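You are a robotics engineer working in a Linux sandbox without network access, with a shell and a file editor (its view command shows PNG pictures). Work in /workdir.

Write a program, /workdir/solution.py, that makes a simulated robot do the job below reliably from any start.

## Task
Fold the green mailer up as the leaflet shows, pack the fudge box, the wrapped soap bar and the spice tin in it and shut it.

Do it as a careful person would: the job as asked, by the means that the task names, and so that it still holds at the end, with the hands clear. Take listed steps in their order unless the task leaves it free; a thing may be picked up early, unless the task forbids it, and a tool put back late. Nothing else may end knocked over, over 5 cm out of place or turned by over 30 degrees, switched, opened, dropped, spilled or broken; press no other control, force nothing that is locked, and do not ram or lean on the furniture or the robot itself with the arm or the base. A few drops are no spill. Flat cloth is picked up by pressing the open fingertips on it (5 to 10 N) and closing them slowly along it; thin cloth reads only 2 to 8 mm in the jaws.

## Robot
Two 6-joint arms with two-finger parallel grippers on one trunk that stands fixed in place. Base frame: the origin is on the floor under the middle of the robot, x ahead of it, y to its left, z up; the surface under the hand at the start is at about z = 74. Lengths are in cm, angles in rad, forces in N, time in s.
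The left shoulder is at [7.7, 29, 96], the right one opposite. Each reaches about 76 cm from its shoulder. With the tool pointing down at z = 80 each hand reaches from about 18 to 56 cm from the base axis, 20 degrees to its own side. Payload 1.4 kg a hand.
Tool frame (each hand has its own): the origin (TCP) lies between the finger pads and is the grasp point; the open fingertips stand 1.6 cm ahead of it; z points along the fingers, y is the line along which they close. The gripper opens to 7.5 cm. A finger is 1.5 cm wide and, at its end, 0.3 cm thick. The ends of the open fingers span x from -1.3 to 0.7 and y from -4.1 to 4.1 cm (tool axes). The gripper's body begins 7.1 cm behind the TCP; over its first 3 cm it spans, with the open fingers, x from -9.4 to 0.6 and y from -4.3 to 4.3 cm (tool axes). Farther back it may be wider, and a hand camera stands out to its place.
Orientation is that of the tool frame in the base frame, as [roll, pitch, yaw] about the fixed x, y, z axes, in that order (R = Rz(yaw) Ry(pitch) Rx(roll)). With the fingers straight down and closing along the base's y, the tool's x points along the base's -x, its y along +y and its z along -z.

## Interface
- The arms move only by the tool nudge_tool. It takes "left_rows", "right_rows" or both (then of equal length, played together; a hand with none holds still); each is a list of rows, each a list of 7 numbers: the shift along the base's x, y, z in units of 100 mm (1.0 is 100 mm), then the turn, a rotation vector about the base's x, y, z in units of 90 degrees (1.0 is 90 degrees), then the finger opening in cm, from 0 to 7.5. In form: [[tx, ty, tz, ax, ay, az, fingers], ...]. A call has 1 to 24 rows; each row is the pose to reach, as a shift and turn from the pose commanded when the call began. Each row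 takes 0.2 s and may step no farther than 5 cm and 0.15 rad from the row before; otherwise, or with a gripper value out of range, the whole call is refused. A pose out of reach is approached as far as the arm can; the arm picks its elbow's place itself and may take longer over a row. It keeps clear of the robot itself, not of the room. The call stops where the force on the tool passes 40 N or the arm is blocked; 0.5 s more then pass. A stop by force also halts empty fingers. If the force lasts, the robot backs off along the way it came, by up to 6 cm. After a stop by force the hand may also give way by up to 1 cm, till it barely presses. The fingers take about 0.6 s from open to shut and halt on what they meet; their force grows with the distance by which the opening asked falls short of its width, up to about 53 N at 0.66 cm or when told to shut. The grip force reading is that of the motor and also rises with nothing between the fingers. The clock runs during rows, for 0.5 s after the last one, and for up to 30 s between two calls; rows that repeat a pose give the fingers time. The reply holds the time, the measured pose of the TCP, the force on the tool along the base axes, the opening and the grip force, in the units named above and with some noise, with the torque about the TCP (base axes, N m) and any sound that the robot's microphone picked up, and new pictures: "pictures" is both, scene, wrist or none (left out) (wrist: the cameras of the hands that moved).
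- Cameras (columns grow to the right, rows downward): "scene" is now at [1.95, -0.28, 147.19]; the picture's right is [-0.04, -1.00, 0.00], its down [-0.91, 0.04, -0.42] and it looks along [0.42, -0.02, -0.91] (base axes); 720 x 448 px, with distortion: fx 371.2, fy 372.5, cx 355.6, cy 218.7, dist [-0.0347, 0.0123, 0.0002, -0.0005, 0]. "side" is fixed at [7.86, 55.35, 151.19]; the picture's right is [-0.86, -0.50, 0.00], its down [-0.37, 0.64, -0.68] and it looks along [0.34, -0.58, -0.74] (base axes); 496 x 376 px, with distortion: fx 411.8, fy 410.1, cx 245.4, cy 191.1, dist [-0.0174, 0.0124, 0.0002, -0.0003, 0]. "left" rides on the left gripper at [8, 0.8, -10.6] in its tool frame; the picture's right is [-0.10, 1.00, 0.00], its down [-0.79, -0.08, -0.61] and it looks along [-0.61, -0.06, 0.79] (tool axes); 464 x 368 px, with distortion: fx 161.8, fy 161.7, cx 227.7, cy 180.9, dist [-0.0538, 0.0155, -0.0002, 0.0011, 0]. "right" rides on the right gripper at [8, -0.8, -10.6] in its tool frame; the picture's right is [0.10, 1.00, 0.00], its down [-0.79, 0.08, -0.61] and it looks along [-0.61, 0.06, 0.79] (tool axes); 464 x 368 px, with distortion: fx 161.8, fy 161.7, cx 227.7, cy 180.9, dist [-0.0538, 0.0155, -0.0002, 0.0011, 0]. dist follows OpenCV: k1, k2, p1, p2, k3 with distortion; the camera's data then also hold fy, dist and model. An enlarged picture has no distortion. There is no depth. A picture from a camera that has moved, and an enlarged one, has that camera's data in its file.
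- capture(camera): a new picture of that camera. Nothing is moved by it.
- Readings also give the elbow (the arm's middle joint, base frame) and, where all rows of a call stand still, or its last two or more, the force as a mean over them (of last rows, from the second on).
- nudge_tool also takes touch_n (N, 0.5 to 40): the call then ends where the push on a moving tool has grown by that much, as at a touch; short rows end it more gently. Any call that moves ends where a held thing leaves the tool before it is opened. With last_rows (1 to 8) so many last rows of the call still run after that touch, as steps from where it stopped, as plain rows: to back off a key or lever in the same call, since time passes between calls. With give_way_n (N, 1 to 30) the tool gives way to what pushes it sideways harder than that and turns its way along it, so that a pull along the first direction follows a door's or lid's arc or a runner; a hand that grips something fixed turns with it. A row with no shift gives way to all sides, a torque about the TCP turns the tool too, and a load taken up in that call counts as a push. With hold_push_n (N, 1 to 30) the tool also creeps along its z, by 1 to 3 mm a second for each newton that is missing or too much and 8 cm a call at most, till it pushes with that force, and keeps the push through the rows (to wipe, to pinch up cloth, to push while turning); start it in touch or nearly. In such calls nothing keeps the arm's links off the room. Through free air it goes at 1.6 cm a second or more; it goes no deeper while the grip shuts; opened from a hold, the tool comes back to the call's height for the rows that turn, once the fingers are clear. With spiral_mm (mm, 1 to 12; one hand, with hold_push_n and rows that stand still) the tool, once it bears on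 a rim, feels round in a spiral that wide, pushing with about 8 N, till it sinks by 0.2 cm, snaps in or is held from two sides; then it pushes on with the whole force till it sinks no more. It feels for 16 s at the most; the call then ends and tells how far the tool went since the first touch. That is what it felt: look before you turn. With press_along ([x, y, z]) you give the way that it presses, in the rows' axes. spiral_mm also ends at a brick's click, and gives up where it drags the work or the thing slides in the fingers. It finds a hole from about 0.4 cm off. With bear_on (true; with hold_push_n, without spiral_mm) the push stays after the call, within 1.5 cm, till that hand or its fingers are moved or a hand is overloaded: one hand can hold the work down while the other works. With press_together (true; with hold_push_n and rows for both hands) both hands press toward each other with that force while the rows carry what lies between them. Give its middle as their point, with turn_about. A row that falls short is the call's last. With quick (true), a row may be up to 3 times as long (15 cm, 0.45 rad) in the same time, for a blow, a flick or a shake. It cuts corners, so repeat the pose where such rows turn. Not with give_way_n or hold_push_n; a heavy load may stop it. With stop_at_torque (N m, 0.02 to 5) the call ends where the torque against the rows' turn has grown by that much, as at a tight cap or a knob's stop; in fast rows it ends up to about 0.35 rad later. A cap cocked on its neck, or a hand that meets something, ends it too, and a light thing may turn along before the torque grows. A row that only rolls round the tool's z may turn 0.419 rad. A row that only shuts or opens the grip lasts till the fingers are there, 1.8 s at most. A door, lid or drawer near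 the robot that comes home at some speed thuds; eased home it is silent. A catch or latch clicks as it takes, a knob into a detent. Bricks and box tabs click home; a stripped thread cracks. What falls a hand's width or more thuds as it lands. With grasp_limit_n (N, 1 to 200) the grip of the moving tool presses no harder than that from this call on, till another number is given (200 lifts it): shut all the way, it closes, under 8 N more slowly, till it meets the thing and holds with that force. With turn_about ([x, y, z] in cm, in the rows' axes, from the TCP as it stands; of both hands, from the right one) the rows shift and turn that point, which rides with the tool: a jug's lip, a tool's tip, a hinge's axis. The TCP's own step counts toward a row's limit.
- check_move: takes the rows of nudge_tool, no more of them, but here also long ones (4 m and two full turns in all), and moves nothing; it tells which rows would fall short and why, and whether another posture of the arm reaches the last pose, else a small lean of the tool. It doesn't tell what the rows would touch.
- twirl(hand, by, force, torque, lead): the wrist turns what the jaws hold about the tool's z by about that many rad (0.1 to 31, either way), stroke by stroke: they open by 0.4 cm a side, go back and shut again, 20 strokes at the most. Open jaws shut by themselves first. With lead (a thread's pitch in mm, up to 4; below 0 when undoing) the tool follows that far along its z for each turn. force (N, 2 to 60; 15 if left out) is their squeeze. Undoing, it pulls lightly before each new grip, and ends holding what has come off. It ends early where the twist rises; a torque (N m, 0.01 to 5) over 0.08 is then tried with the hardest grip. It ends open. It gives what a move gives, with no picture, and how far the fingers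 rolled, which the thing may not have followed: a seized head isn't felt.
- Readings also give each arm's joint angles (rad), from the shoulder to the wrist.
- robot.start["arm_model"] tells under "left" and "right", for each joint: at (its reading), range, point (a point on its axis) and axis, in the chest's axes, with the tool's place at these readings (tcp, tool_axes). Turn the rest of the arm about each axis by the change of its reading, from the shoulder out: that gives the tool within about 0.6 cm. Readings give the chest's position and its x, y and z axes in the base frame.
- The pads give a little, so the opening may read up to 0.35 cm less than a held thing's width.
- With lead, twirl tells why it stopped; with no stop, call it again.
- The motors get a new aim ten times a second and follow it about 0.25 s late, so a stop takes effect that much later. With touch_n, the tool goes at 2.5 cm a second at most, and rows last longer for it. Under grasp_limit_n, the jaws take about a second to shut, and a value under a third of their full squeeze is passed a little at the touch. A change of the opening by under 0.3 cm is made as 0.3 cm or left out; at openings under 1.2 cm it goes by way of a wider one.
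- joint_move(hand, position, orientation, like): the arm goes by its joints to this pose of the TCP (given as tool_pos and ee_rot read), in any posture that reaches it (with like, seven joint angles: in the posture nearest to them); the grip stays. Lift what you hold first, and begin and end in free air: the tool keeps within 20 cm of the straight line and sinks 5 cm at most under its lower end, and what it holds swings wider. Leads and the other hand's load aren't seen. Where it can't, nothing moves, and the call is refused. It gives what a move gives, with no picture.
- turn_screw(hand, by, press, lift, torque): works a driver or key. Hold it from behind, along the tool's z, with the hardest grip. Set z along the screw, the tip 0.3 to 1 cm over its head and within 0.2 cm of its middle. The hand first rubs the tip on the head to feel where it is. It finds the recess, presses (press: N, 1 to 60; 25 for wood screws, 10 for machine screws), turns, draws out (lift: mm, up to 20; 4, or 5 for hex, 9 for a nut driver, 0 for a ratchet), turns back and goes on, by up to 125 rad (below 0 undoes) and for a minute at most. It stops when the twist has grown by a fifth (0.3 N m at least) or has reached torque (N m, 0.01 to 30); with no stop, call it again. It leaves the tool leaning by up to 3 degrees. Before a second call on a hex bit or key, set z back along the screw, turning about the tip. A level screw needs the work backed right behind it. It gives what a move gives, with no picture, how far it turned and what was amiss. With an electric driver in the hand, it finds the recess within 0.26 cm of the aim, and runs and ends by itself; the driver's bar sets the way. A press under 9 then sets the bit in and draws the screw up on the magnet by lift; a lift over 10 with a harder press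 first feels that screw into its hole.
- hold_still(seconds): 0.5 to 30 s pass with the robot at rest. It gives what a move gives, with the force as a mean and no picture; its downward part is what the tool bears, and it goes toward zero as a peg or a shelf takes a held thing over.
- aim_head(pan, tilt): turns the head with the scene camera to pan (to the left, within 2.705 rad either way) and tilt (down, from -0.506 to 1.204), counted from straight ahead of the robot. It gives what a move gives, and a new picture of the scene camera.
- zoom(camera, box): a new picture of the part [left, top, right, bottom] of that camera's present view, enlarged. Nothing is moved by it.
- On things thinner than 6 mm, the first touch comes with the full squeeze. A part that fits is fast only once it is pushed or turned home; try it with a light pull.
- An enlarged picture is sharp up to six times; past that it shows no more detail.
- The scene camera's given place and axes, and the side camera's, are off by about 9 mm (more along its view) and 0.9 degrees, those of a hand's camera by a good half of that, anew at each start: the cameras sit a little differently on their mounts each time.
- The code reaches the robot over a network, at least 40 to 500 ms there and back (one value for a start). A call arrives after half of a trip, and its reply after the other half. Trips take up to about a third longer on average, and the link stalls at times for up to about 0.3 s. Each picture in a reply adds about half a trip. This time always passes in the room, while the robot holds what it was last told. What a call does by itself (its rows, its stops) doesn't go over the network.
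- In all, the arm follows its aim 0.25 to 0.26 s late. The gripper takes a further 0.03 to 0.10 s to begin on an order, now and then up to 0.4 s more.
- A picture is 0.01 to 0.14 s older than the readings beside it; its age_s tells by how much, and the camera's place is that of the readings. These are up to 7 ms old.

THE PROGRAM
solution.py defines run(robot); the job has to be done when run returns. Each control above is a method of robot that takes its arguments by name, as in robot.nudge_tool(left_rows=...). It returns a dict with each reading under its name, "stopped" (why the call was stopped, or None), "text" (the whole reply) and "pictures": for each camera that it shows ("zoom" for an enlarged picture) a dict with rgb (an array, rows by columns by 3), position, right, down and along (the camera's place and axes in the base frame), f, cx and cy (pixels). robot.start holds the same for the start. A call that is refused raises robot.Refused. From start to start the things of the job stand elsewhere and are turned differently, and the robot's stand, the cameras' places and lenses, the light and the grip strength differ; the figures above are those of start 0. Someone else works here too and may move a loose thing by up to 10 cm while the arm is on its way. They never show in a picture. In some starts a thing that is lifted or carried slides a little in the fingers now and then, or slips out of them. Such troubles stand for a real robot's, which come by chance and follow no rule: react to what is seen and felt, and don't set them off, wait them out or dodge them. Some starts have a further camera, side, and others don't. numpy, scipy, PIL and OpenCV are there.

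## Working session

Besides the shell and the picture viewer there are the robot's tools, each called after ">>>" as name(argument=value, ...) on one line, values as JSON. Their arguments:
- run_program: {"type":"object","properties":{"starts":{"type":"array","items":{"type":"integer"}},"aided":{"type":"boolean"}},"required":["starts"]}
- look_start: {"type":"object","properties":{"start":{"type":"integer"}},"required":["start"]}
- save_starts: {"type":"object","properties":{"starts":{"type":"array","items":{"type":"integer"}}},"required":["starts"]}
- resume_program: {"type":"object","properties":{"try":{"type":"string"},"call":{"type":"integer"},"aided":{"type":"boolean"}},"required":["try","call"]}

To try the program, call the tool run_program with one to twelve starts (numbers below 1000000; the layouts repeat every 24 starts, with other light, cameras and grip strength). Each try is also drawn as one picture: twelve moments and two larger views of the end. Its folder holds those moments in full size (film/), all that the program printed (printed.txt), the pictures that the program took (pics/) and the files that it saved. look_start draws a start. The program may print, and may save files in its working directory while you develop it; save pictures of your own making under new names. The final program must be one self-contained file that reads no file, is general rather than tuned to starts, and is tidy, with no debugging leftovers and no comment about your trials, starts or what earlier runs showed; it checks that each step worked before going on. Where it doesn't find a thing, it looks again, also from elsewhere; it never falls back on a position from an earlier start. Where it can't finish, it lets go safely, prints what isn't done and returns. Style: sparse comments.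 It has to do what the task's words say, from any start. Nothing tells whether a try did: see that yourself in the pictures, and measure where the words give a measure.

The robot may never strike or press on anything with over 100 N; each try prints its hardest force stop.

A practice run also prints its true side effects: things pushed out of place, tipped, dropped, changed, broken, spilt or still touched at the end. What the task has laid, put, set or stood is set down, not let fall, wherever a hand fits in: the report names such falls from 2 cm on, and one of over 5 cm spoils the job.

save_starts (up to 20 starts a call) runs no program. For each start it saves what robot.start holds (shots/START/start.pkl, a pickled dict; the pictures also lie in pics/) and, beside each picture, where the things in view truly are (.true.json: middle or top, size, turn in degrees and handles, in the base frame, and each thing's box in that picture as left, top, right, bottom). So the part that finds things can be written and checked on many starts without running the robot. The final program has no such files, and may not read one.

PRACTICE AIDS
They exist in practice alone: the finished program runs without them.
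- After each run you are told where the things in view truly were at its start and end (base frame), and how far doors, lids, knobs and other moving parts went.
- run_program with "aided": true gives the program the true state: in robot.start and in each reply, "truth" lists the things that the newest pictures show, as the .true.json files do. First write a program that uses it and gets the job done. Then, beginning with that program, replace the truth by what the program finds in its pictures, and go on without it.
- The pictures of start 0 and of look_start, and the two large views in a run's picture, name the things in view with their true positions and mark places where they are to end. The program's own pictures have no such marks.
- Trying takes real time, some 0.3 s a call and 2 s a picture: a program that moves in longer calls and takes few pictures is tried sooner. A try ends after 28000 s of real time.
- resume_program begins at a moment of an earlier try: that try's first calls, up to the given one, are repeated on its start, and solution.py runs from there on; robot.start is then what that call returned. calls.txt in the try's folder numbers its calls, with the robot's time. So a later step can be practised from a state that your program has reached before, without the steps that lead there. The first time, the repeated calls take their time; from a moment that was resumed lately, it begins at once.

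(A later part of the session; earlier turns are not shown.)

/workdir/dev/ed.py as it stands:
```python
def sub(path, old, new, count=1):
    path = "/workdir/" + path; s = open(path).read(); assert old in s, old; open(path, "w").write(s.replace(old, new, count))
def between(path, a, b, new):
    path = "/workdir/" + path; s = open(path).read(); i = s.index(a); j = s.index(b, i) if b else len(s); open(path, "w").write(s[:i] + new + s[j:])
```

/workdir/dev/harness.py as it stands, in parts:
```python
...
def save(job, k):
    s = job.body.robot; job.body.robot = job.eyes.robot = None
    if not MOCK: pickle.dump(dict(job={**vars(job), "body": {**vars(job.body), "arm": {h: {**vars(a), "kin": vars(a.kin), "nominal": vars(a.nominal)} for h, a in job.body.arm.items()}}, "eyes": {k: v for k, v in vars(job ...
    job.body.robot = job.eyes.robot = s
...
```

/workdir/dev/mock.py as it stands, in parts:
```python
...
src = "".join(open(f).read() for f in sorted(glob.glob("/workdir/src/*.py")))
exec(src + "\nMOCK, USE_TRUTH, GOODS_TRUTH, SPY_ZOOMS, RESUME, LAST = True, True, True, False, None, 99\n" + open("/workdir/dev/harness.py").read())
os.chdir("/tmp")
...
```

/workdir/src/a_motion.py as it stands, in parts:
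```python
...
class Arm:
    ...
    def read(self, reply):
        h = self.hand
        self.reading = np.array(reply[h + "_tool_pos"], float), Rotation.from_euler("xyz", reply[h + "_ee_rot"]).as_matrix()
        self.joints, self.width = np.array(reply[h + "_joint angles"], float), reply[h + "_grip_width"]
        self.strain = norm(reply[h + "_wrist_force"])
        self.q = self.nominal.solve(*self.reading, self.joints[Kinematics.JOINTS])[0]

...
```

>>> run_program(starts=[321,322,323,324,325,327], aided=true)

```text
start 321: the program ran to its end; ended at 1005 s after 490 calls; force stops 1, the hardest at 40 N; side effects: none; picture: runs/117_start321/film.png
truly, at the start (base frame, cm): green mailer middle [45.4, 0.7, 74.1], turned -94.0 degrees; fudge box middle [42.2, -37.2, 75.0], turned -56.0 degrees; green mailer inside top [45.8, 0.7, 74.3], turned -94.0 degrees; wrapped soap bar middle [55.5, -39.1, 75.0], turned -107.0 degrees; spice tin middle [45.6, 28.2, 75.0], turned -89.0 degrees; green mailer left front ear middle [37.8, 13.3, 74.1], turned to -0.0 degrees (shut 90.0, open 0.0); green mailer front wall middle [36.8, 1.4, 74.1], turned to 0.0 degrees (shut 90.0, open 0.0); green mailer left outer wall middle [46.4, 13.6, 74.1], turned to -0.0 degrees (shut 90.0, open 0.0); green mailer left wall top middle [46.7, 16.9, 74.1], turned to 0.0 degrees (shut 90.0, open 0.0); green mailer left inner wall middle [47.0, 20.3, 74.1], turned to 0.0 degrees (shut 90.0, open 0.0); green mailer right front ear middle [36.0, -10.6, 74.1], turned to -0.0 degrees (shut 90.0, open 0.0); green mailer left back ear middle [54.9, 12.0, 74.1], turned to 0.0 degrees (shut 90.0, open 0.0); green mailer back wall middle [54.1, 0.0, 74.1], turned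 to -0.0 degrees (shut 90.0, open 0.0); green mailer right outer wall middle [44.4, -12.2, 74.1], turned to -0.0 degrees (shut 90.0, open 0.0); green mailer right wall top middle [44.2, -15.5, 74.1], turned to 0.0 degrees (shut 90.0, open 0.0); green mailer right back ear middle [53.0, -11.9, 74.1], turned to 0.0 degrees (shut 90.0, open 0.0)
truly, at the end (base frame, cm): green mailer middle [39.8, -1.0, 74.1], turned -93.0 degrees; fudge box middle [39.5, -6.5, 75.3], turned -2.0 degrees; green mailer inside top [40.2, -1.0, 74.3], turned -93.0 degrees; wrapped soap bar middle [40.0, 4.1, 75.3], turned -180.0 degrees; spice tin middle [39.9, -0.9, 75.3], turned -178.0 degrees; green mailer right wall top middle [39.3, -10.5, 80.3], turned to 80.9 degrees (shut 90.0, open 0.0); green mailer right front ear middle [36.1, -10.3, 77.1], turned to 89.5 degrees (shut 90.0, open 0.0); green mailer right outer wall middle [39.3, -10.8, 77.2], turned to 89.6 degrees (shut 90.0, open 0.0); green mailer right inner wall middle [39.3, -10.1, 77.4], turned to 98.3 degrees (shut 90.0, open 0.0); green mailer right lid wing middle [39.4, -9.7, 77.8], turned to 89.0 degrees (shut 90.0, open 0.0); green mailer left wall top middle [40.4, 8.5, 80.3], turned to 81.4 degrees (shut 90.0, open 0.0); green mailer right back ear middle [42.4, -10.7, 77.0], turned to 89.5 degrees (shut 90.0, open 0.0); green mailer left front ear middle [37.2, 8.7, 77.1], turned to 89.5 degrees (shut 90.0, open 0.0); green mailer left outer wall middle [40.4, 8.8, 77.2], turned to 89.6 degrees (shut 90.0, open 0.0); green mailer left inner wall middle [40.3, 8.1, 77.4], turned to 97.8 degrees (shut 90.0, open 0.0); green mailer left lid wing middle [40.4, 7.7, 77.8], turned to 89.0 degrees (shut 90.0, open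 0.0)
truly, parts that move: green mailer left front ear turns from 90 (shut) to 0 (open) degrees: -0 at the start, -76.7 to 172 on the way, 89.5 at the end; green mailer front wall turns from 90 (shut) to 0 (open) degrees: 0 at the start, 0 to 160.8 on the way, 89.2 at the end; green mailer left outer wall turns from 90 (shut) to 0 (open) degrees: -0 at the start, -4.2 to 91.8 on the way, 89.6 at the end; green mailer left wall top turns from 90 (shut) to 0 (open) degrees: 0 at the start, -2.2 to 83.4 on the way, 81.4 at the end; green mailer left inner wall turns from 90 (shut) to 0 (open) degrees: 0 at the start, 0 to 133.4 on the way, 97.8 at the end; green mailer right front ear turns from 90 (shut) to 0 (open) degrees: -0 at the start, -76.7 to 172 on the way, 89.5 at the end; green mailer left back ear turns from 90 (shut) to 0 (open) degrees: 0 at the start, -23.1 to 156.8 on the way, 89.5 at the end; green mailer back wall turns from 90 (shut) to 0 (open) degrees: -0 at the start, -0 to 147.5 on the way, 91.2 at the end
fold_front was stopped: stopped in row 2 (left hand): the force on the tool passed its limit at 40 N (the readings are from after the stop); the commanded pose 
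FINISHED
steps 1 2 3 4 4 5 6 7 8 9 11 12 13 14 15 16 18 19 20 21 t 1005

start 322: the program ran to its end; ended at 972 s after 484 calls; force stops 0; side effects: none; picture: runs/117_start322/film.png
truly, at the start (base frame, cm): green mailer middle [35.8, 1.8, 74.1], turned -62.0 degrees; fudge box middle [32.9, -40.1, 75.0], turned -110.0 degrees; green mailer inside top [36.1, 2.0, 74.3], turned -62.0 degrees; wrapped soap bar middle [44.3, -35.9, 75.0], turned -74.0 degrees; spice tin middle [38.5, 26.8, 75.0], turned -77.0 degrees; green mailer left outer wall middle [29.7, 13.1, 74.1], turned to -0.0 degrees (shut 90.0, open 0.0); green mailer left wall top middle [28.0, 16.1, 74.1], turned to 0.0 degrees (shut 90.0, open 0.0); green mailer left back ear middle [37.6, 16.4, 74.1], turned to 0.0 degrees (shut 90.0, open 0.0); green mailer left front ear middle [22.6, 8.3, 74.1], turned to -0.0 degrees (shut 90.0, open 0.0); green mailer back wall middle [43.5, 5.9, 74.1], turned to -0.0 degrees (shut 90.0, open 0.0); green mailer left inner wall middle [26.5, 19.0, 74.1], turned to 0.0 degrees (shut 90.0, open 0.0); green mailer front wall middle [28.2, -2.3, 74.1], turned to 0.0 degrees (shut 90.0, open 0.0); green mailer right front ear middle [34.0, -12.8, 74.1], turned to -0.0 degrees (shut 90.0, open 0.0); green mailer left lid wing middle [45.8, 19.7, 74.1], turned to 0.0 degrees (shut 90.0, open 0.0); green mailer lid middle [51.0, 10.0, 74.1], turned to -0.0 degrees (shut 90.0, open 0.0); green mailer right inner wall middle [45.1, -15.5, 74.1], turned to 0.0 degrees (shut 90.0, open 0.0)
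truly, at the end (base frame, cm): green mailer middle [40.4, -1.4, 74.1], turned -93.0 degrees; fudge box middle [39.8, -6.7, 75.3], turned -3.0 degrees; green mailer inside top [40.8, -1.4, 74.3], turned -93.0 degrees; wrapped soap bar middle [40.3, 3.8, 75.3], turned 0.0 degrees; spice tin middle [40.3, -1.2, 75.3], turned -166.0 degrees; green mailer right wall top middle [39.9, -10.9, 80.3], turned to 80.0 degrees (shut 90.0, open 0.0); green mailer right front ear middle [36.7, -10.7, 77.1], turned to 89.5 degrees (shut 90.0, open 0.0); green mailer right outer wall middle [39.9, -11.2, 77.2], turned to 89.6 degrees (shut 90.0, open 0.0); green mailer right inner wall middle [39.9, -10.5, 77.4], turned to 99.2 degrees (shut 90.0, open 0.0); green mailer right lid wing middle [40.0, -10.1, 77.8], turned to 89.0 degrees (shut 90.0, open 0.0); green mailer left wall top middle [40.8, 8.1, 80.3], turned to 78.9 degrees (shut 90.0, open 0.0); green mailer right back ear middle [43.0, -11.0, 77.0], turned to 89.5 degrees (shut 90.0, open 0.0); green mailer left front ear middle [37.6, 8.3, 77.1], turned to 89.5 degrees (shut 90.0, open 0.0); green mailer left outer wall middle [40.8, 8.5, 77.2], turned to 89.6 degrees (shut 90.0, open 0.0); green mailer left inner wall middle [40.8, 7.8, 77.4], turned to 100.3 degrees (shut 90.0, open 0.0); green mailer left lid wing middle [40.8, 7.4, 77.8], turned to 89.0 degrees (shut 90.0, open 0.0)
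truly, parts that move: green mailer left outer wall turns from 90 (shut) to 0 (open) degrees: -0 at the start, -6.2 to 90.7 on the way, 89.6 at the end; green mailer left wall top turns from 90 (shut) to 0 (open) degrees: 0 at the start, -2.1 to 79.9 on the way, 78.9 at the end; green mailer left back ear turns from 90 (shut) to 0 (open) degrees: 0 at the start, -11.7 to 156.1 on the way, 89.5 at the end; green mailer left front ear turns from 90 (shut) to 0 (open) degrees: -0 at the start, -75 to 172 on the way, 89.5 at the end; green mailer back wall turns from 90 (shut) to 0 (open) degrees: -0 at the start, -0 to 141.7 on the way, 91.2 at the end; green mailer left inner wall turns from 90 (shut) to 0 (open) degrees: 0 at the start, 0 to 134.7 on the way, 100.3 at the end; green mailer front wall turns from 90 (shut) to 0 (open) degrees: 0 at the start, 0 to 160.5 on the way, 89.2 at the end; green mailer right front ear turns from 90 (shut) to 0 (open) degrees: -0 at the start, -75 to 172 on the way, 89.5 at the end
FINISHED
steps 1 2 3 4 5 6 7 8 9 11 12 13 14 15 16 18 19 20 21 t 972

start 323: the program ran to its end; ended at 1017 s after 474 calls; force stops 0; side effects: none; picture: runs/117_start323/film.png
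truly, at the start (base frame, cm): green mailer middle [44.1, 4.7, 74.1], turned -90.0 degrees; fudge box middle [36.9, -32.8, 75.0], turned -104.0 degrees; green mailer inside top [44.5, 4.7, 74.3], turned -90.0 degrees; wrapped soap bar middle [47.3, -29.3, 75.0], turned -76.0 degrees; spice tin middle [42.5, 31.9, 75.0], turned -94.0 degrees; green mailer right front ear middle [35.6, -7.3, 74.1], turned to -0.0 degrees (shut 90.0, open 0.0); green mailer left front ear middle [35.5, 16.7, 74.1], turned to -0.0 degrees (shut 90.0, open 0.0); green mailer right wall top middle [44.2, -11.6, 74.1], turned to 0.0 degrees (shut 90.0, open 0.0); green mailer right inner wall middle [44.2, -14.9, 74.1], turned to 0.0 degrees (shut 90.0, open 0.0); green mailer right outer wall middle [44.2, -8.2, 74.1], turned to -0.0 degrees (shut 90.0, open 0.0); green mailer front wall middle [35.4, 4.7, 74.1], turned to 0.0 degrees (shut 90.0, open 0.0); green mailer left outer wall middle [44.0, 17.6, 74.1], turned to -0.0 degrees (shut 90.0, open 0.0); green mailer left wall top middle [44.0, 21.0, 74.1], turned to 0.0 degrees (shut 90.0, open 0.0); green mailer left inner wall middle [44.0, 24.3, 74.1], turned to 0.0 degrees (shut 90.0, open 0.0); green mailer right back ear middle [52.7, -7.2, 74.1], turned to 0.0 degrees (shut 90.0, open 0.0); green mailer left back ear middle [52.6, 16.8, 74.1], turned to 0.0 degrees (shut 90.0, open 0.0)
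truly, at the end (base frame, cm): green mailer middle [42.5, -0.9, 74.1], turned -93.0 degrees; fudge box middle [42.3, -6.3, 75.3], turned 180.0 degrees; green mailer inside top [42.9, -0.9, 74.3], turned -93.0 degrees; wrapped soap bar middle [42.8, 4.0, 75.3], turned -178.0 degrees; spice tin middle [42.4, -0.8, 75.3], turned 166.0 degrees; green mailer right wall top middle [42.1, -10.4, 80.3], turned to 88.4 degrees (shut 90.0, open 0.0); green mailer right front ear middle [38.9, -10.2, 77.1], turned to 89.5 degrees (shut 90.0, open 0.0); green mailer right outer wall middle [42.0, -10.7, 77.2], turned to 89.5 degrees (shut 90.0, open 0.0); green mailer right inner wall middle [42.1, -10.0, 77.3], turned to 91.0 degrees (shut 90.0, open 0.0); green mailer right lid wing middle [42.1, -9.6, 77.8], turned to 89.0 degrees (shut 90.0, open 0.0); green mailer left wall top middle [43.0, 8.6, 80.3], turned to 82.3 degrees (shut 90.0, open 0.0); green mailer left front ear middle [39.8, 8.8, 77.1], turned to 89.5 degrees (shut 90.0, open 0.0); green mailer right back ear middle [45.1, -10.5, 77.0], turned to 89.5 degrees (shut 90.0, open 0.0); green mailer left outer wall middle [43.0, 9.0, 77.2], turned to 89.6 degrees (shut 90.0, open 0.0); green mailer left inner wall middle [43.0, 8.3, 77.3], turned to 97.0 degrees (shut 90.0, open 0.0); green mailer left lid wing middle [43.0, 7.8, 77.8], turned to 89.0 degrees (shut 90.0, open 0.0)
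truly, parts that move: green mailer right front ear turns from 90 (shut) to 0 (open) degrees: -0 at the start, -76.4 to 172 on the way, 89.5 at the end; green mailer left front ear turns from 90 (shut) to 0 (open) degrees: -0 at the start, -76.4 to 172 on the way, 89.5 at the end; green mailer right wall top turns from 90 (shut) to 0 (open) degrees: 0 at the start, -2.2 to 92.8 on the way, 88.4 at the end; green mailer right inner wall turns from 90 (shut) to 0 (open) degrees: 0 at the start, 0 to 137.4 on the way, 91 at the end; green mailer right outer wall turns from 90 (shut) to 0 (open) degrees: -0 at the start, -5.1 to 96.7 on the way, 89.5 at the end; green mailer front wall turns from 90 (shut) to 0 (open) degrees: 0 at the start, 0 to 160.7 on the way, 89.2 at the end; green mailer left outer wall turns from 90 (shut) to 0 (open) degrees: -0 at the start, -6.6 to 92.9 on the way, 89.6 at the end; green mailer left wall top turns from 90 (shut) to 0 (open) degrees: 0 at the start, -2 to 83.8 on the way, 82.3 at the end
FINISHED
steps 1 2 3 4 5 6 7 8 9 11 12 13 14 15 16 18 19 20 21 t 1017

start 324: the program ran to its end; ended at 959 s after 457 calls; force stops 0; side effects: none; picture: runs/117_start324/film.png
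truly, at the start (base frame, cm): green mailer middle [45.7, 5.0, 74.1], turned -121.0 degrees; fudge box middle [42.2, -35.3, 75.0], turned -61.0 degrees; green mailer inside top [46.1, 4.8, 74.3], turned -121.0 degrees; wrapped soap bar middle [52.0, -30.9, 75.0], turned -90.0 degrees; spice tin middle [47.5, 29.2, 75.0], turned -87.0 degrees; green mailer right inner wall middle [35.7, -11.8, 74.1], turned to 0.0 degrees (shut 90.0, open 0.0); green mailer right wall top middle [37.4, -8.9, 74.1], turned to 0.0 degrees (shut 90.0, open 0.0); green mailer right front ear middle [32.2, -0.8, 74.1], turned to -0.0 degrees (shut 90.0, open 0.0); green mailer front wall middle [38.3, 9.5, 74.1], turned to 0.0 degrees (shut 90.0, open 0.0); green mailer right outer wall middle [39.1, -6.0, 74.1], turned to -0.0 degrees (shut 90.0, open 0.0); green mailer right back ear middle [46.9, -9.7, 74.1], turned to 0.0 degrees (shut 90.0, open 0.0); green mailer left front ear middle [44.6, 19.7, 74.1], turned to -0.0 degrees (shut 90.0, open 0.0); green mailer right lid wing middle [55.0, -13.3, 74.1], turned to 0.0 degrees (shut 90.0, open 0.0); green mailer back wall middle [53.2, 0.6, 74.1], turned to -0.0 degrees (shut 90.0, open 0.0); green mailer left outer wall middle [52.4, 16.1, 74.1], turned to -0.0 degrees (shut 90.0, open 0.0); green mailer left wall top middle [54.1, 19.0, 74.1], turned to 0.0 degrees (shut 90.0, open 0.0)
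truly, at the end (base frame, cm): green mailer middle [41.0, -0.9, 74.1], turned -91.0 degrees; fudge box middle [41.1, -6.1, 75.3], turned -1.0 degrees; green mailer inside top [41.4, -0.9, 74.3], turned -91.0 degrees; wrapped soap bar middle [41.6, 4.1, 75.3], turned 1.0 degrees; spice tin middle [51.6, 29.0, 75.0], turned 146.0 degrees; green mailer right lid wing middle [46.5, -12.0, 85.8], turned to 0.2 degrees (shut 90.0, open 0.0); green mailer right wall top middle [40.8, -10.4, 80.2], turned to 91.3 degrees (shut 90.0, open 0.0); green mailer left lid wing middle [46.9, 9.9, 85.8], turned to 3.5 degrees (shut 90.0, open 0.0); green mailer right front ear middle [37.6, -10.3, 77.1], turned to 89.5 degrees (shut 90.0, open 0.0); green mailer left wall top middle [41.2, 8.6, 80.3], turned to 86.0 degrees (shut 90.0, open 0.0); green mailer right outer wall middle [40.8, -10.7, 77.2], turned to 89.5 degrees (shut 90.0, open 0.0); green mailer left front ear middle [38.1, 8.7, 77.1], turned to 89.5 degrees (shut 90.0, open 0.0); green mailer right inner wall middle [40.8, -10.0, 77.2], turned to 88.0 degrees (shut 90.0, open 0.0); green mailer left outer wall middle [41.2, 9.0, 77.2], turned to 89.5 degrees (shut 90.0, open 0.0); green mailer left inner wall middle [41.2, 8.3, 77.3], turned to 93.3 degrees (shut 90.0, open 0.0); green mailer right back ear middle [43.9, -10.5, 77.1], turned to 89.5 degrees (shut 90.0, open 0.0)
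truly, parts that move: green mailer right inner wall turns from 90 (shut) to 0 (open) degrees: 0 at the start, 0 to 136.7 on the way, 88 at the end; green mailer right wall top turns from 90 (shut) to 0 (open) degrees: 0 at the start, -2.1 to 94.6 on the way, 91.3 at the end; green mailer right front ear turns from 90 (shut) to 0 (open) degrees: -0 at the start, -76.2 to 172 on the way, 89.5 at the end; green mailer front wall turns from 90 (shut) to 0 (open) degrees: 0 at the start, 0 to 160.7 on the way, 89.3 at the end; green mailer right outer wall turns from 90 (shut) to 0 (open) degrees: -0 at the start, -3.5 to 97.1 on the way, 89.5 at the end; green mailer right back ear turns from 90 (shut) to 0 (open) degrees: 0 at the start, -26 to 159.6 on the way, 89.5 at the end; green mailer left front ear turns from 90 (shut) to 0 (open) degrees: -0 at the start, -76.2 to 172 on the way, 89.5 at the end; green mailer right lid wing turns from 90 (shut) to 0 (open) degrees: 0 at the start, 0 to 0.4 on the way, 0.2 at the end
pack was stopped: stopped in row 6 (left hand): the held thing left the tool; the commanded pose is now the measured one
pack was stopped: the good isn't in the fingers
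CRASH ^^^^^^^^^^^^^^^^^^^^^^^^^^^^^^^^^^^^^^^^^^^^^^^^^
_pickle.PicklingError: Can't pickle <class '<run_path>.Goal'>: import of module '<run_path>' failed

steps 1 2 3 4 5 6 7 7 8 9 11 12 13 14 15 16 16 t 958

start 325: the program ran to its end; ended at 1186 s after 533 calls; force stops 1, the hardest at 40 N; side effects: none; picture: runs/117_start325/film.png
truly, at the start (base frame, cm): green mailer middle [32.8, -8.1, 74.1], turned -122.0 degrees; fudge box middle [32.2, -38.2, 75.0], turned -89.0 degrees; green mailer inside top [33.2, -8.3, 74.3], turned -122.0 degrees; wrapped soap bar middle [42.1, -38.5, 75.0], turned -102.0 degrees; spice tin middle [40.3, 24.0, 75.0], turned -83.0 degrees; green mailer front wall middle [25.5, -3.5, 74.1], turned to 0.0 degrees (shut 90.0, open 0.0); green mailer left front ear middle [32.0, 6.6, 74.1], turned to -0.0 degrees (shut 90.0, open 0.0); green mailer left outer wall middle [39.7, 2.8, 74.1], turned to -0.0 degrees (shut 90.0, open 0.0); green mailer left wall top middle [41.5, 5.7, 74.1], turned to 0.0 degrees (shut 90.0, open 0.0); green mailer right front ear middle [19.2, -13.7, 74.1], turned to -0.0 degrees (shut 90.0, open 0.0); green mailer left inner wall middle [43.3, 8.5, 74.1], turned to 0.0 degrees (shut 90.0, open 0.0); green mailer back wall middle [40.2, -12.8, 74.1], turned to -0.0 degrees (shut 90.0, open 0.0); green mailer right back ear middle [33.7, -22.8, 74.1], turned to 0.0 degrees (shut 90.0, open 0.0); green mailer left back ear middle [46.5, -2.5, 74.1], turned to 0.0 degrees (shut 90.0, open 0.0); green mailer right outer wall middle [25.9, -19.0, 74.1], turned to -0.0 degrees (shut 90.0, open 0.0); green mailer right wall top middle [24.1, -21.9, 74.1], turned to 0.0 degrees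 (shut 90.0, open 0.0)
truly, at the end (base frame, cm): green mailer middle [40.7, 0.5, 74.1], turned -89.0 degrees; fudge box middle [40.9, -4.9, 75.3], turned 3.0 degrees; green mailer inside top [41.1, 0.5, 74.3], turned -89.0 degrees; wrapped soap bar middle [39.9, 5.3, 75.3], turned -176.0 degrees; spice tin middle [40.6, 0.5, 75.3], turned -164.0 degrees; green mailer left wall top middle [40.5, 10.0, 80.3], turned to 90.2 degrees (shut 90.0, open 0.0); green mailer right wall top middle [40.9, -9.0, 80.3], turned to 84.1 degrees (shut 90.0, open 0.0); green mailer left front ear middle [37.3, 10.0, 77.1], turned to 89.5 degrees (shut 90.0, open 0.0); green mailer right front ear middle [37.7, -9.1, 77.1], turned to 89.5 degrees (shut 90.0, open 0.0); green mailer left outer wall middle [40.5, 10.4, 77.2], turned to 89.5 degrees (shut 90.0, open 0.0); green mailer right outer wall middle [40.9, -9.3, 77.2], turned to 89.6 degrees (shut 90.0, open 0.0); green mailer left inner wall middle [40.5, 9.6, 77.3], turned to 89.2 degrees (shut 90.0, open 0.0); green mailer left lid wing middle [40.6, 9.2, 77.8], turned to 89.0 degrees (shut 90.0, open 0.0); green mailer right inner wall middle [40.9, -8.6, 77.3], turned to 95.2 degrees (shut 90.0, open 0.0); green mailer right lid wing middle [41.0, -8.2, 77.8], turned to 89.0 degrees (shut 90.0, open 0.0); green mailer left back ear middle [43.6, 10.1, 77.0], turned to 89.5 degrees (shut 90.0, open 0.0)
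truly, parts that move: green mailer front wall turns from 90 (shut) to 0 (open) degrees: 0 at the start, 0 to 161.2 on the way, 89.3 at the end; green mailer left front ear turns from 90 (shut) to 0 (open) degrees: -0 at the start, -78.1 to 172 on the way, 89.5 at the end; green mailer left outer wall turns from 90 (shut) to 0 (open) degrees: -0 at the start, -6.8 to 93.1 on the way, 89.5 at the end; green mailer left wall top turns from 90 (shut) to 0 (open) degrees: 0 at the start, -2.3 to 92.1 on the way, 90.2 at the end; green mailer right front ear turns from 90 (shut) to 0 (open) degrees: -0 at the start, -78.1 to 172 on the way, 89.5 at the end; green mailer left inner wall turns from 90 (shut) to 0 (open) degrees: 0 at the start, 0 to 136.4 on the way, 89.2 at the end; green mailer back wall turns from 90 (shut) to 0 (open) degrees: -0 at the start, -0 to 147.6 on the way, 91.1 at the end; green mailer right back ear turns from 90 (shut) to 0 (open) degrees: 0 at the start, -23.5 to 156 on the way, 89.5 at the end
start_creases was stopped: stopped in row 4 (right hand): the force on the tool passed its limit at 40 N (the readings are from after the stop); the commanded p
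FINISHED
steps 1 2 2 3 4 5 6 7 8 9 11 12 13 14 15 16 18 19 20 21 t 1185

start 327: the program ran to its end; ended at 1141 s after 483 calls; force stops 0; side effects: none; picture: runs/117_start327/film.png
truly, at the start (base frame, cm): green mailer middle [47.5, -6.1, 74.1], turned -122.0 degrees; fudge box middle [38.4, -37.1, 75.0], turned -124.0 degrees; green mailer inside top [47.9, -6.3, 74.3], turned -122.0 degrees; wrapped soap bar middle [54.5, -35.0, 75.0], turned -76.0 degrees; spice tin middle [50.7, 26.0, 75.0], turned -77.0 degrees; green mailer right inner wall middle [37.1, -22.7, 74.1], turned to 0.0 degrees (shut 90.0, open 0.0); green mailer right wall top middle [38.9, -19.9, 74.1], turned to 0.0 degrees (shut 90.0, open 0.0); green mailer right outer wall middle [40.7, -17.0, 74.1], turned to -0.0 degrees (shut 90.0, open 0.0); green mailer front wall middle [40.2, -1.5, 74.1], turned to 0.0 degrees (shut 90.0, open 0.0); green mailer right front ear middle [33.9, -11.7, 74.1], turned to -0.0 degrees (shut 90.0, open 0.0); green mailer right back ear middle [48.4, -20.8, 74.1], turned to 0.0 degrees (shut 90.0, open 0.0); green mailer left front ear middle [46.6, 8.6, 74.1], turned to -0.0 degrees (shut 90.0, open 0.0); green mailer right lid wing middle [56.4, -24.5, 74.1], turned to 0.0 degrees (shut 90.0, open 0.0); green mailer back wall middle [54.9, -10.7, 74.1], turned to -0.0 degrees (shut 90.0, open 0.0); green mailer left outer wall middle [54.4, 4.9, 74.1], turned to -0.0 degrees (shut 90.0, open 0.0); green mailer left wall top middle [56.2, 7.7, 74.1], turned to 0.0 degrees (shut 90.0, open 0.0)
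truly, at the end (base frame, cm): green mailer middle [42.8, 0.2, 74.1], turned -87.0 degrees; fudge box middle [43.3, -4.9, 75.3], turned -177.0 degrees; green mailer inside top [43.2, 0.2, 74.3], turned -87.0 degrees; wrapped soap bar middle [41.9, 4.7, 75.3], turned 6.0 degrees; spice tin middle [42.7, 0.0, 75.3], turned -164.0 degrees; green mailer left wall top middle [42.3, 9.7, 80.3], turned to 89.0 degrees (shut 90.0, open 0.0); green mailer left front ear middle [39.1, 9.5, 77.1], turned to 89.5 degrees (shut 90.0, open 0.0); green mailer right wall top middle [43.2, -9.3, 80.3], turned to 79.6 degrees (shut 90.0, open 0.0); green mailer right front ear middle [40.1, -9.5, 77.1], turned to 89.5 degrees (shut 90.0, open 0.0); green mailer left outer wall middle [42.3, 10.0, 77.2], turned to 89.5 degrees (shut 90.0, open 0.0); green mailer left inner wall middle [42.3, 9.3, 77.3], turned to 90.3 degrees (shut 90.0, open 0.0); green mailer left lid wing middle [42.4, 8.9, 77.8], turned to 89.0 degrees (shut 90.0, open 0.0); green mailer right outer wall middle [43.3, -9.6, 77.2], turned to 89.6 degrees (shut 90.0, open 0.0); green mailer right inner wall middle [43.2, -8.9, 77.4], turned to 99.6 degrees (shut 90.0, open 0.0); green mailer right lid wing middle [43.3, -8.5, 77.8], turned to 89.0 degrees (shut 90.0, open 0.0); green mailer left back ear middle [45.4, 9.9, 77.0], turned to 89.5 degrees (shut 90.0, open 0.0)
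truly, parts that move: green mailer right inner wall turns from 90 (shut) to 0 (open) degrees: 0 at the start, 0 to 135.7 on the way, 99.6 at the end; green mailer right wall top turns from 90 (shut) to 0 (open) degrees: 0 at the start, -1.8 to 80.6 on the way, 79.6 at the end; green mailer right outer wall turns from 90 (shut) to 0 (open) degrees: -0 at the start, -6.2 to 90.6 on the way, 89.6 at the end; green mailer front wall turns from 90 (shut) to 0 (open) degrees: 0 at the start, 0 to 160.9 on the way, 89.2 at the end; green mailer right front ear turns from 90 (shut) to 0 (open) degrees: -0 at the start, -76.9 to 172 on the way, 89.5 at the end; green mailer right back ear turns from 90 (shut) to 0 (open) degrees: 0 at the start, -12.7 to 152.8 on the way, 89.5 at the end; green mailer left front ear turns from 90 (shut) to 0 (open) degrees: -0 at the start, -76.9 to 172 on the way, 89.5 at the end; green mailer right lid wing turns from 90 (shut) to 0 (open) degrees: 0 at the start, -2.8 to 151.5 on the way, 89 at the end
FINISHED
steps 1 2 3 4 5 6 7 8 9 11 12 13 14 15 16 18 19 20 21 t 1141
```

```bash
cd /workdir; python3 - <<'EOF'
exec(open('/workdir/dev/ed.py').read())
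sub('dev/harness.py', '"m": job.m.state, ', '"m": job.m.state, "failed": [], ')
EOF
grep -B7 -A1 "passed its limit" runs/117_start321/log.txt | cut -c1-170 | head -10; echo; grep -B6 -A1 "passed its limit" runs/117_start325/log.txt | cut -c1-170 | head -9; echo; sed -n '/^== 16/,$p' runs/117_start324/log.txt | cut -c1-170 | head -44; echo; for s in 321 322; do grep -B4 -A5 "heard: click" runs/117_start$s/log.txt | grep -v "left the tool" | cut -c1-130; done
```

```text
 [115] l[4.8 1.1 2.1] d[-0.2  0.3  0.1] g0.0 | 
 [116] l[4.4 0.9 0.1] d[-0.4  0.5  0.2] g0.0 | 
 [117] l[ 4.5  0.9 -0. ] d[-0.5  0.5  0.3] g0.0 F27 | 
LOOK[118] (42.3,-0.6,-6) s0.89 front=8 back=40 LT=20 LI=21 RT=20 RI=22 ERR LW:0/18
 [119] r[  5.3 -10.2   8.3] d[-0.3  0.3  0.1] g7.5 | 
 [120] r[ 5.2 -9.9  2.8] d[-0.2  0.   0.1] g7.5 | 
 [121] r[ 5.  -9.9  1.4] d[0.  0.  0.1] g7.5 | 
  >>[122] stopped in row 2 (left hand): the force on the tool passed its limit at 40 N (the readings are from after the stop); the commanded pose is now the measured one
 [122] r[ 4.9 -7.7  1.8] d[0. 0. 0.] g7.5 l[4.1 1.1 0.5] d[-0.  0.  0.] g0.0 | 
PRINT fold_front was stopped: stopped in row 2 (left hand): the force on the tool passed its limit at 40 N (the readings are from after the stop); the commanded pose is n

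 [104] l[19.1 -0.6  1.1] d[-0.2  0.  -0. ] g7.5 r[18.3 -0.4  1.3] d[ 0.7 -0.2 -0.1] g7.5 | box(31.6,0.9,-5)
 [105] l[13.4 -0.9  6.3] d[-0.2  0.3  0.1] g7.5 r[12.6 -0.8  6.4] d[-0.4  0.2  0.2] g7.5 | box(31.3,0.8,-6) LI=40 RI=34
 [106] l[19.7 -0.4  9. ] d[-0.2  0.4  0.2] g7.5 r[19.5  0.1  9.1] d[-0.1 -0.1  0.1] g7.5 | 
LOOK[108] (31.2,0.9,-6) s0.98 LT=20 LI=21 RT=20 RI=15
== 2 start_creases () call 108 t 183
 [109] l[21.8 -0.1  6.2] d[-0.2  0.1  0.2] g7.5 r[21.9 -0.6  6.1] d[-0.3  0.6  0.3] g7.5 | 
  >>[110] stopped in row 4 (right hand): the force on the tool passed its limit at 40 N (the readings are from after the stop); the commanded pose is now the measured one
 [110] l[17.8 -0.4  2.4] d[-0.  0.  0.] g7.5 r[18.2 -0.5  2.4] d[0. 0. 0.] g7.5 | 
PRINT start_creases was stopped: stopped in row 4 (right hand): the force on the tool passed its limit at 40 N (the readings are from after the stop); the commanded pose 

== 16 pack ('tin', 0) call 429 t 908
GOODS 1 tin[47.7 29.6] s0.70 e0.1,0
 [433] l[30.3  5.1  7.5] d[-0.   0.7  0.2] g7.5 | 
 [434] l[30.3  5.2  0.4] d[-0.1  0.6  0.2] g7.5 | 
 [435] l[30.1  6.1  0.6] d[ 0.1 -0.3  0. ] g7.5 | 
 [436] l[30.2  5.8  0.7] d[ 0. -0. -0.] g7.5 | 
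 [437] l[30.3  5.7  0.6] d[-0.1  0.1  0. ] g4.9 | 
 [438] l[30.3  5.9  5.6] d[-0.1 -0.1  0.1] g4.9 | spice[-30.4   6.    5.9]t0
  >>[439] stopped in row 6 (left hand): the held thing left the tool; the commanded pose is now the measured one
 [439] l[18.4 -1.3 12.2] d[-0.  0.  0.] g2.3 | spice[-30.5   1.3   1. ]t180
PRINT pack was stopped: stopped in row 6 (left hand): the held thing left the tool; the commanded pose is now the measured one
 [440] l[18.4 -1.3 12.2] d[ 0. -0.  0.] g4.2 | 
 [441] l[20.5 -3.7 19.5] d[0.1 0.3 0.1] g4.2 | 
LOOK[445] (41.0,-0.4,-2) s0.84 left right front=88 back=88 LW=4
   filling 72
== 16 pack ('tin', 0) call 445 t 935
GOODS 1 tin[43.2 30.1] s0.74 e0.2,0
 [449] l[30.7  0.8  7.4] d[-0.2  0.5  0.2] g7.5 | 
 [450] l[30.7  0.6  0.5] d[-0.2  0.6  0.2] g7.5 | spice[-30.1   9.9   1. ]t180
 [451] l[30.3  1.5  0.5] d[ 0.2 -0.2  0.1] g7.5 | 
 [452] l[30.5  0.9  0.4] d[0.1 0.3 0.2] g7.5 | 
 [453] l[30.4  1.   0.4] d[0.1 0.3 0.2] g0.0 | 
PRINT pack was stopped: the good isn't in the fingers
 [454] l[30.3  0.6  0.3] d[0.1 0.3 0.1] g2.0 | 
 [455] l[29.9 -2.6  7.6] d[0.1 0.4 0.1] g2.0 | 
LOOK[457] (41.0,-0.4,-2) s0.83 left right front=88 back=88 LW=4
   filling 72
Traceback (most recent call last):
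  File "solution.py", line 2115, in run
    try: job.run(); print("FINISHED")
         ~~~~~~~^^
  File "solution.py", line 1430, in run
    self.pack_goods()
    ~~~~~~~~~~~~~~~^^
  File "solution.py", line 1715, in pack_goods
    self.achieve("not all goods are packed", lambda m: filling(self.eyes.near, m) > before + 9, self.pack, kind, u, tries=8)
    ~~~~~~~~~~~~^^^^^^^^^^^^^^^^^^^^^^^^^^^^^^^^^^^^^^^^^^^^^^^^^^^^^^^^^^^^^^^^^^^^^^^^^^^^^^^^^^^^^^^^^^^^^^^^^^^^^^^^^^^^
  File "solution.py", line 2096, in dev_achieve
    return _achieve(job, what, done, logged, *args, **k)
  File "solution.py", line 1416, in achieve
    step(*args)
    ~~~~^^^^^^^
  File "solution.py", line 2093, in logged
    s.step = step.__name__; save(job, s.k) if not os.path.exists(f"ck{s.k}.pkl") else save(job, f"{s.k}_{s.n}")

 [310] r[9.9 3.6 2.7] d[-0.2 -0.1 -0.5] g1.6 | RT=61 RI=119
 [311] r[9.8 3.6 2.5] d[-0.1 -0.1 -0.3] g1.6 | RT=68 RI=112
 [312] r[10.   3.3  2.2] d[-0.3  0.1 -0. ] g1.6 | RT=73 RI=107
  >>[314] heard: click, click
 [314] r[9.8 3.2 2. ] d[-0.2  0.2  0.2] g1.5 | back=88 RT=82 RI=98 RFE=90
 [315] r[9.6 3.3 2. ] d[-0.1  0.2  0.1] g2.2 | 
 [316] r[9.3 3.5 2.6] d[ 0.1 -0.   0.2] g2.2 | box(40.2,-0.4,-0)
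 [317] r[9.3 3.4 2.6] d[0.1 0.1 0.2] g3.0 | 
 [318] r[ 9.7 -3.9  7.2] d[-0.2  0.2  0.7] g3.0 | 
--
 [356] l[9.5 3.3 2.8] d[0.2 0.1 0.1] g1.6 | LT=55
 [357] l[9.6 3.4 2.8] d[0.1 0.1 0. ] g1.6 | 
 [358] l[9.7 3.4 2.7] d[-0.   0.1 -0.5] g1.6 | LT=63 LI=117
 [359] l[9.8 3.4 2.6] d[-0.1  0.  -0.4] g1.6 | LT=70 LI=110
  >>[360] heard: click, click
 [360] l[9.9 3.2 2.3] d[-0.2  0.3 -0.1] g1.6 | LT=80 LI=100
 [362] l[9.8 3.1 2.1] d[-0.2  0.4  0.1] g1.5 F24 | 
 [363] l[9.4 3.2 2.2] d[ 0.2  0.3 -0. ] g2.2 | LT=83 LI=97
 [364] l[9.1 3.4 2.6] d[0.3 0.1 0.2] g2.2 | box(41.4,-0.9,-2)
 [304] r[9.7 3.4 2.8] d[-0.  0. -0.] g1.6 | box(40.1,-0.8,-3)
 [305] r[9.9 3.5 2.7] d[-0.2 -0.1 -0.5] g1.6 | RT=66 RI=114
 [306] r[9.8 3.5 2.6] d[-0.1 -0.1 -0.4] g1.6 | RT=76 RI=104
 [307] r[10.   3.3  2.4] d[-0.4  0.1 -0.1] g1.6 F24 | 
  >>[308] heard: click, click
 [309] r[9.9 3.2 2.2] d[-0.3  0.2 -0. ] g1.5 F25 | back=89 LBE=84 RT=81 RI=100 RFE=90
 [310] r[9.8 3.2 2.1] d[-0.3  0.2  0. ] g2.2 | box(39.8,-0.8,-1)
 [311] r[9.3 3.4 2.6] d[0.1 0.1 0.2] g2.2 | box(39.1,-1.1,2)
 [312] r[9.3 3.4 2.6] d[0.1 0.1 0.2] g3.0 | 
--
 [350] l[9.7 3.4 2.8] d[-0.   0.1  0.1] g1.6 | LT=58
 [351] l[9.8 3.3 2.5] d[-0.1  0.1 -0.3] g1.7 | LT=61 LI=118
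 [352] l[9.7 3.3 2.4] d[ 0.   0.2 -0.1] g1.7 | LT=66 LI=114
 [353] l[9.8 3.1 2.1] d[-0.1  0.3  0.1] g1.6 | LT=78 LI=103
  >>[354] heard: click, click
 [355] l[9.8 3.  1.9] d[-0.2  0.5  0.3] g1.4 | 
 [356] l[9.3 3.1 2. ] d[0.2 0.4 0.2] g2.2 | LI=99
 [357] l[9.  3.4 2.7] d[0.4 0.1 0.1] g2.2 | 
 [358] l[8.9 3.3 2.7] d[0.5 0.2 0.2] g3.0 r[8.1 2.4 1.8] d[ 1.  -0.4  0.2] g3.0 | box(41.1,-1.4,1)
```

```bash
cd /workdir; for s in 321 322 323 324 325 327; do echo "# $s"; grep -E "^(SIDE|edge)" runs/117_start$s/log.txt | tr '\n' ';'; echo; grep -E " F[0-9]{2}" runs/117_start$s/log.txt | grep -oE "^ \[[0-9]+\]| F[0-9]{2}" | tr -d '\n' | sed -E 's/ \[[0-9]+\] F2[0-9]//g'; echo; grep -E "^== " runs/117_start$s/log.txt | awk '{printf "%s@%s ", $2, $(NF-2)}'; echo; done; sed -n '/^== 7/,/^== 8/p' runs/117_start324/log.txt | cut -c1-170 | head -32
```

```text
# 321
edge 27.5 clutter 14923;SIDE lid 92/91 flap 79/88;

1@49 2@71 3@85 4@102 4@130 5@151 6@180 7@219 8@247 9@260 11@273 12@324 13@336 14@370 15@390 16@409 18@428 19@438 20@449 21@457 
# 322
edge 20.25 clutter 27674;SIDE lid 92/91 flap 79/88;

1@49 2@84 3@98 4@115 5@147 6@174 7@213 8@241 9@254 11@267 12@317 13@331 14@363 15@384 16@403 18@422 19@432 20@443 21@451 
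# 323
edge 22.5 clutter 21550;SIDE lid 92/91 flap 79/88;

1@49 2@69 3@83 4@100 5@130 6@158 7@195 8@223 9@236 11@249 12@296 13@310 14@355 15@376 16@397 18@416 19@426 20@436 21@444 
# 324
edge 27.5 clutter 16754;

1@49 2@86 3@100 4@117 5@149 6@179 7@217 7@245 8@263 9@276 11@289 12@339 13@353 14@388 15@408 16@429 16@445 
# 325
edge 19.838490062007494 clutter 22395;SIDE lid 92/91 flap 79/88;

1@49 2@108 2@118 3@132 4@149 5@181 6@208 7@247 8@275 9@288 11@301 12@351 13@365 14@401 15@431 16@452 18@471 19@481 20@492 21@500 
# 327
edge 27.75 clutter 15016;SIDE lid 92/91 flap 79/88;

1@49 2@84 3@98 4@115 5@147 6@176 7@215 8@243 9@256 11@269 12@316 13@330 14@364 15@385 16@406 18@424 19@434 20@445 21@453 
== 7 fold_ears ('left',) call 217 t 435
 [218] r[ 6.7 -5.3  8.7] d[-0.2  0.4  0.2] g0.0 | 
 [219] r[ 6.7 -1.2  1.9] d[-0.2  0.5  0.1] g0.0 | 
 [220] r[ 6.2 -0.2  0.3] d[ 0.3  0.5 -0. ] g0.0 | 
 [221] r[ 6.2 -0.4  0.1] d[0.3 0.7 0.2] g0.0 | 
LOOK[222] (39.4,-0.4,-7) s0.95 front=79 back=65 LT=18 LI=18 LFE=-38 LBE=-10 LW=18 RT=18 RI=20 RFE=93 RBE=87
 [223] l[15.8  9.6  4.2] d[-0.1 -0.3 -0.4] g0.0 | 
 [224] l[12.3  9.6  1.7] d[ 0.2 -0.4 -0.3] g0.0 | 
 [225] l[12.8  7.7  1.8] d[-0.1  0.2  0.2] g0.0 r[ 6.3 -0.5  0.2] d[0.3 0.7 0.1] g0.0 F24 | back=70 LBE=21
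 [226] l[11.2  3.8  2.8] d[-0.2  0.7  0.6] g0.0 r[ 6.2 -0.6  0.1] d[0.4 0.8 0.2] g0.0 F24 | box(38.6,-0.2,-0) back=81 LBE=56
 [227] l[10.3  5.   3. ] d[-2.7 -0.6  0.3] g0.0 r[ 6.2 -0.7  0.1] d[0.4 0.9 0.2] g0.0 | back=63 LBE=96 LW=55
 [228] l[9.7 6.6 2.6] d[-3.3 -1.3  0.1] g0.0 r[ 6.3 -0.8  0.1] d[0.3 1.  0.2] g0.0 | box(39.2,-0.5,-4) back=58 LBE=102 LW=62
 [229] r[ 6.4 -0.5  0.1] d[0.2 0.7 0.2] g0.0 | 
 [230] l[13.1 -0.5  9.5] d[ 0.1 -0.2 -0.2] g0.0 | back=74 LBE=54 LW=31
LOOK[232] (39.2,-0.5,-4) s0.92 front=79 back=74 LT=19 LI=21 LFE=-37 LBE=57 LW=31 RT=18 RI=20 RFE=94 RBE=87
 [233] l[ 11.5 -11.    8.3] d[0.  0.1 0.2] g0.0 | 
 [234] l[ 11.4 -11.    1.7] d[-0.5  1.2 -0. ] g0.0 | 
 [235] l[12.4 -9.1  1.8] d[-0.5  0.6  0. ] g0.0 r[ 6.3 -0.6  0.1] d[0.2 0.8 0.2] g0.0 F24 | LFE=-13
 [236] l[11.1 -3.5  2.6] d[-0.1 -0.1  0. ] g0.0 r[ 6.2 -0.4  0.1] d[0.3 0.6 0.2] g0.0 F24 | front=85 LFE=60
 [237] l[ 7.7 -3.9  2.6] d[-0.1  0.4 -0.1] g0.0 r[ 6.2 -0.4  0.2] d[0.3 0.6 0.1] g0.0 | front=82 LFE=141
 [238] l[ 6.4 -5.3  2.1] d[-0.   0.8  0. ] g0.0 r[ 6.3 -0.3  0.2] d[0.2 0.6 0.1] g0.0 F25 | front=68 LFE=172
 [239] r[ 6.3 -0.4  0.1] d[0.2 0.6 0.2] g0.0 | 
 [240] l[13.6 -4.9 10. ] d[ 0.1 -0.1  0. ] g0.0 | LFE=93
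LOOK[242] (39.2,-0.5,-4) s0.91 front=63 back=74 LT=19 LI=21 LFE=94 LBE=56 LW=31 RT=18 RI=20 RFE=94 RBE=87 ERR front:63/70
 [243] r[ 6.2 -4.7  9. ] d[ 0.1 -0.3 -0.1] g0.0 | 
LOOK[245] (39.2,-0.6,-5) s0.90 front=64 back=74 LT=18 LI=19 LFE=95 LBE=56 LW=31 RT=18 RI=21 RFE=93 RBE=87 ERR front:64/70
== 7 fold_ears ('left',) call 245 t 503
 [246] r[ 6.5 -5.1  8.8] d[0.  0.2 0.1] g0.0 | 
 [247] r[ 6.6 -1.   1.9] d[-0.1  0.3  0.1] g0.0 | 
 [248] r[ 6.2 -0.2  0.3] d[0.3 0.5 0. ] g0.0 | 
 [249] r[ 6.2 -0.4  0.1] d[0.3 0.7 0.2] g0.0 | 
LOOK[250] (39.3,-0.5,-4) s0.92 front=63 back=74 LT=18 LI=21 LFE=94 LBE=56 LW=32 RT=18 RI=20 RFE=94 RBE=87 ERR front:63/70
```

```bash
cd /workdir; for s in 321 322 323 324 325 327; do echo "# $s $(sed -n '/^== 5/,/^== 11/p' runs/117_start$s/log.txt | grep -E "^==|LOOK" | sed -E 's/LOOK\[[0-9]+\] \([^)]*\) s[0-9.]+ (front=[0-9]+) (back=[0-9]+).*/\1 \2/; s/front=//; s/ back=/\//; s/== ([0-9]+) .*/|\1:/' | tr '\n' ' ')"; done; sed -n '/^== 6/,/^== 7/p' runs/117_start324/log.txt | cut -c1-170 | tail -28 | head -16;  sed -n '/^== 7 .*245/,/^== 8/p' runs/117_start324/log.txt | cut -c1-170 | tail -14
```

```text
# 321 |5: 85/39 85/39 85/84 |6: 85/76 85/76 85/62 80/62 79/62 |7: 79/62 79/61 72/61 64/61 |8: 64/61 63/61 |9: 63/61 63/62 |11: 
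# 322 |5: 85/40 85/39 85/81 |6: 85/75 84/75 84/62 79/61 79/60 |7: 79/61 79/60 70/59 68/59 |8: 68/60 65/60 |9: 66/60 67/61 |11: 
# 323 |5: 87/42 86/41 86/83 |6: 86/76 85/76 85/65 79/65 79/65 |7: 79/65 79/63 72/62 72/62 |8: 72/63 72/63 |9: 72/63 72/64 |11: 
# 324 |5: 87/41 87/40 86/84 |6: 86/75 86/76 85/65 80/64 80/64 |7: 79/65 79/74 63/74 64/74 |7: 63/74 63/65 64/65 |8: 63/65 63/65 |9: 63/65 62/66 |11: 
# 325 |5: 89/41 88/40 88/84 |6: 88/75 88/75 87/62 81/62 81/62 |7: 81/63 81/62 71/62 71/62 |8: 70/62 70/63 |9: 70/63 64/63 |11: 
# 327 |5: 88/39 87/39 87/81 |6: 87/75 86/75 86/62 80/61 80/61 |7: 79/62 79/61 70/60 70/60 |8: 70/61 69/61 |9: 69/61 69/61 |11: 
 [187] l[9.2 1.6 9.2] d[ 0.3 -0.1 -0. ] g0.0 r[8.2 2.3 9. ] d[0.3 0.  0. ] g0.0 | 
LOOK[189] (39.1,-0.5,-7) s0.97 front=86 back=75 LT=17 LI=16 LFE=-37 LBE=-10 LW=17 RT=19 RI=21 RFE=-37 RBE=-11
 [190] l[ 6.8 -5.2  8.7] d[-0.3  0.4  0.2] g0.0 | 
 [191] l[ 6.6 -1.1  1.9] d[-0.1  0.4  0.2] g0.0 | 
 [192] l[ 6.3 -0.   0.5] d[ 0.2  0.3 -0.2] g0.0 | box(39.4,-0.6,-7) back=75
 [193] l[ 6.5 -0.2  0.3] d[ 0.   0.5 -0. ] g0.0 F26 | 
LOOK[194] (39.4,-0.6,-7) s0.96 front=86 back=76 LT=17 LI=16 LFE=-38 LBE=-10 LW=17 RT=18 RI=20 RFE=-37 RBE=-11
 [195] r[15.6  9.2  4.4] d[ 0.1  0.1 -0.2] g0.0 | 
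 [196] r[12.4  8.6  2.1] d[ 0.1  0.3 -0.1] g0.0 | 
 [197] r[12.7  6.7  1.7] d[-0.   0.8  0.7] g0.0 l[ 6.5 -0.4  0.4] d[ 0.1  0.5 -0.1] g0.0 F25 | RBE=6
 [198] r[11.   3.1  2.8] d[0.  0.7 0.4] g0.0 l[ 6.5 -0.5  0.4] d[ 0.1  0.5 -0.1] g0.0 F26 | back=81 RBE=76
 [199] r[7.1 4.3 3.6] d[ 0.5 -0.5 -0.6] g0.0 l[ 6.6 -0.6  0.3] d[-0.   0.7  0. ] g0.0 F25 | back=71 RBE=137
 [200] r[6.3 5.5 3.2] d[ 0.1 -0.7 -0.5] g0.0 l[ 6.6 -0.7  0.2] d[-0.   0.7  0.1] g0.0 F26 | back=64 RBE=160
 [201] l[ 6.5 -0.5  0.4] d[ 0.   0.5 -0.1] g0.0 F26 | 
 [202] r[12.8 -1.   9.4] d[ 0.4 -0.3 -0.5] g0.0 | RBE=86
LOOK[204] (39.4,-0.6,-7) s0.95 front=85 back=65 LT=17 LI=16 LFE=-37 LBE=-10 LW=17 RT=18 RI=21 RFE=-37 RBE=87
 [249] r[ 6.2 -0.4  0.1] d[0.3 0.7 0.2] g0.0 | 
LOOK[250] (39.3,-0.5,-4) s0.92 front=63 back=74 LT=18 LI=21 LFE=94 LBE=56 LW=32 RT=18 RI=20 RFE=94 RBE=87 ERR front:63/70
 [251] l[15.   2.8  5.3] d[-0.   0.5  0.4] g0.0 | 
 [252] l[12.8  5.3  3. ] d[-0. -0. -0.] g0.0 | 
 [253] l[11.3  3.6  2.6] d[0.3 0.7 0.5] g0.0 r[ 6.3 -0.5  0.2] d[0.3 0.7 0.1] g0.0 | LBE=66
 [254] l[10.6  3.   2.8] d[0.4 0.9 0.4] g0.0 r[ 6.3 -0.5  0.2] d[0.3 0.7 0.1] g0.0 | LBE=79
 [255] l[7.6 4.2 3.4] d[ 0.  -0.3 -0.3] g0.0 r[ 6.2 -0.5  0.1] d[0.4 0.8 0.2] g0.0 | back=70 LBE=130
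 [256] l[6.5 5.5 3.1] d[-0.1 -0.6 -0.4] g0.0 r[ 6.3 -0.7  0.1] d[0.3 0.9 0.2] g0.0 F24 | back=60 lid=-1 LBE=155
 [257] r[ 6.3 -0.5  0.1] d[0.3 0.7 0.2] g0.0 F24 | 
 [258] l[12.9 -1.1  9.2] d[ 0.3 -0.1 -0.2] g0.0 | back=65 LBE=83
LOOK[260] (39.3,-0.5,-4) s0.92 front=63 back=65 LT=18 LI=21 LFE=94 LBE=84 LW=32 RT=17 RI=20 RFE=94 RBE=87 ERR front:63/70
 [261] r[ 6.8 -5.1  8.8] d[-0.2  0.1  0.1] g0.0 | 
LOOK[263] (39.3,-0.5,-4) s0.90 front=64 back=65 LT=17 LI=20 LFE=95 LBE=84 LW=31 RT=18 RI=21 RFE=93 RBE=87 ERR front:64/70
== 8 lift_side ('left',) call 263 t 545
```

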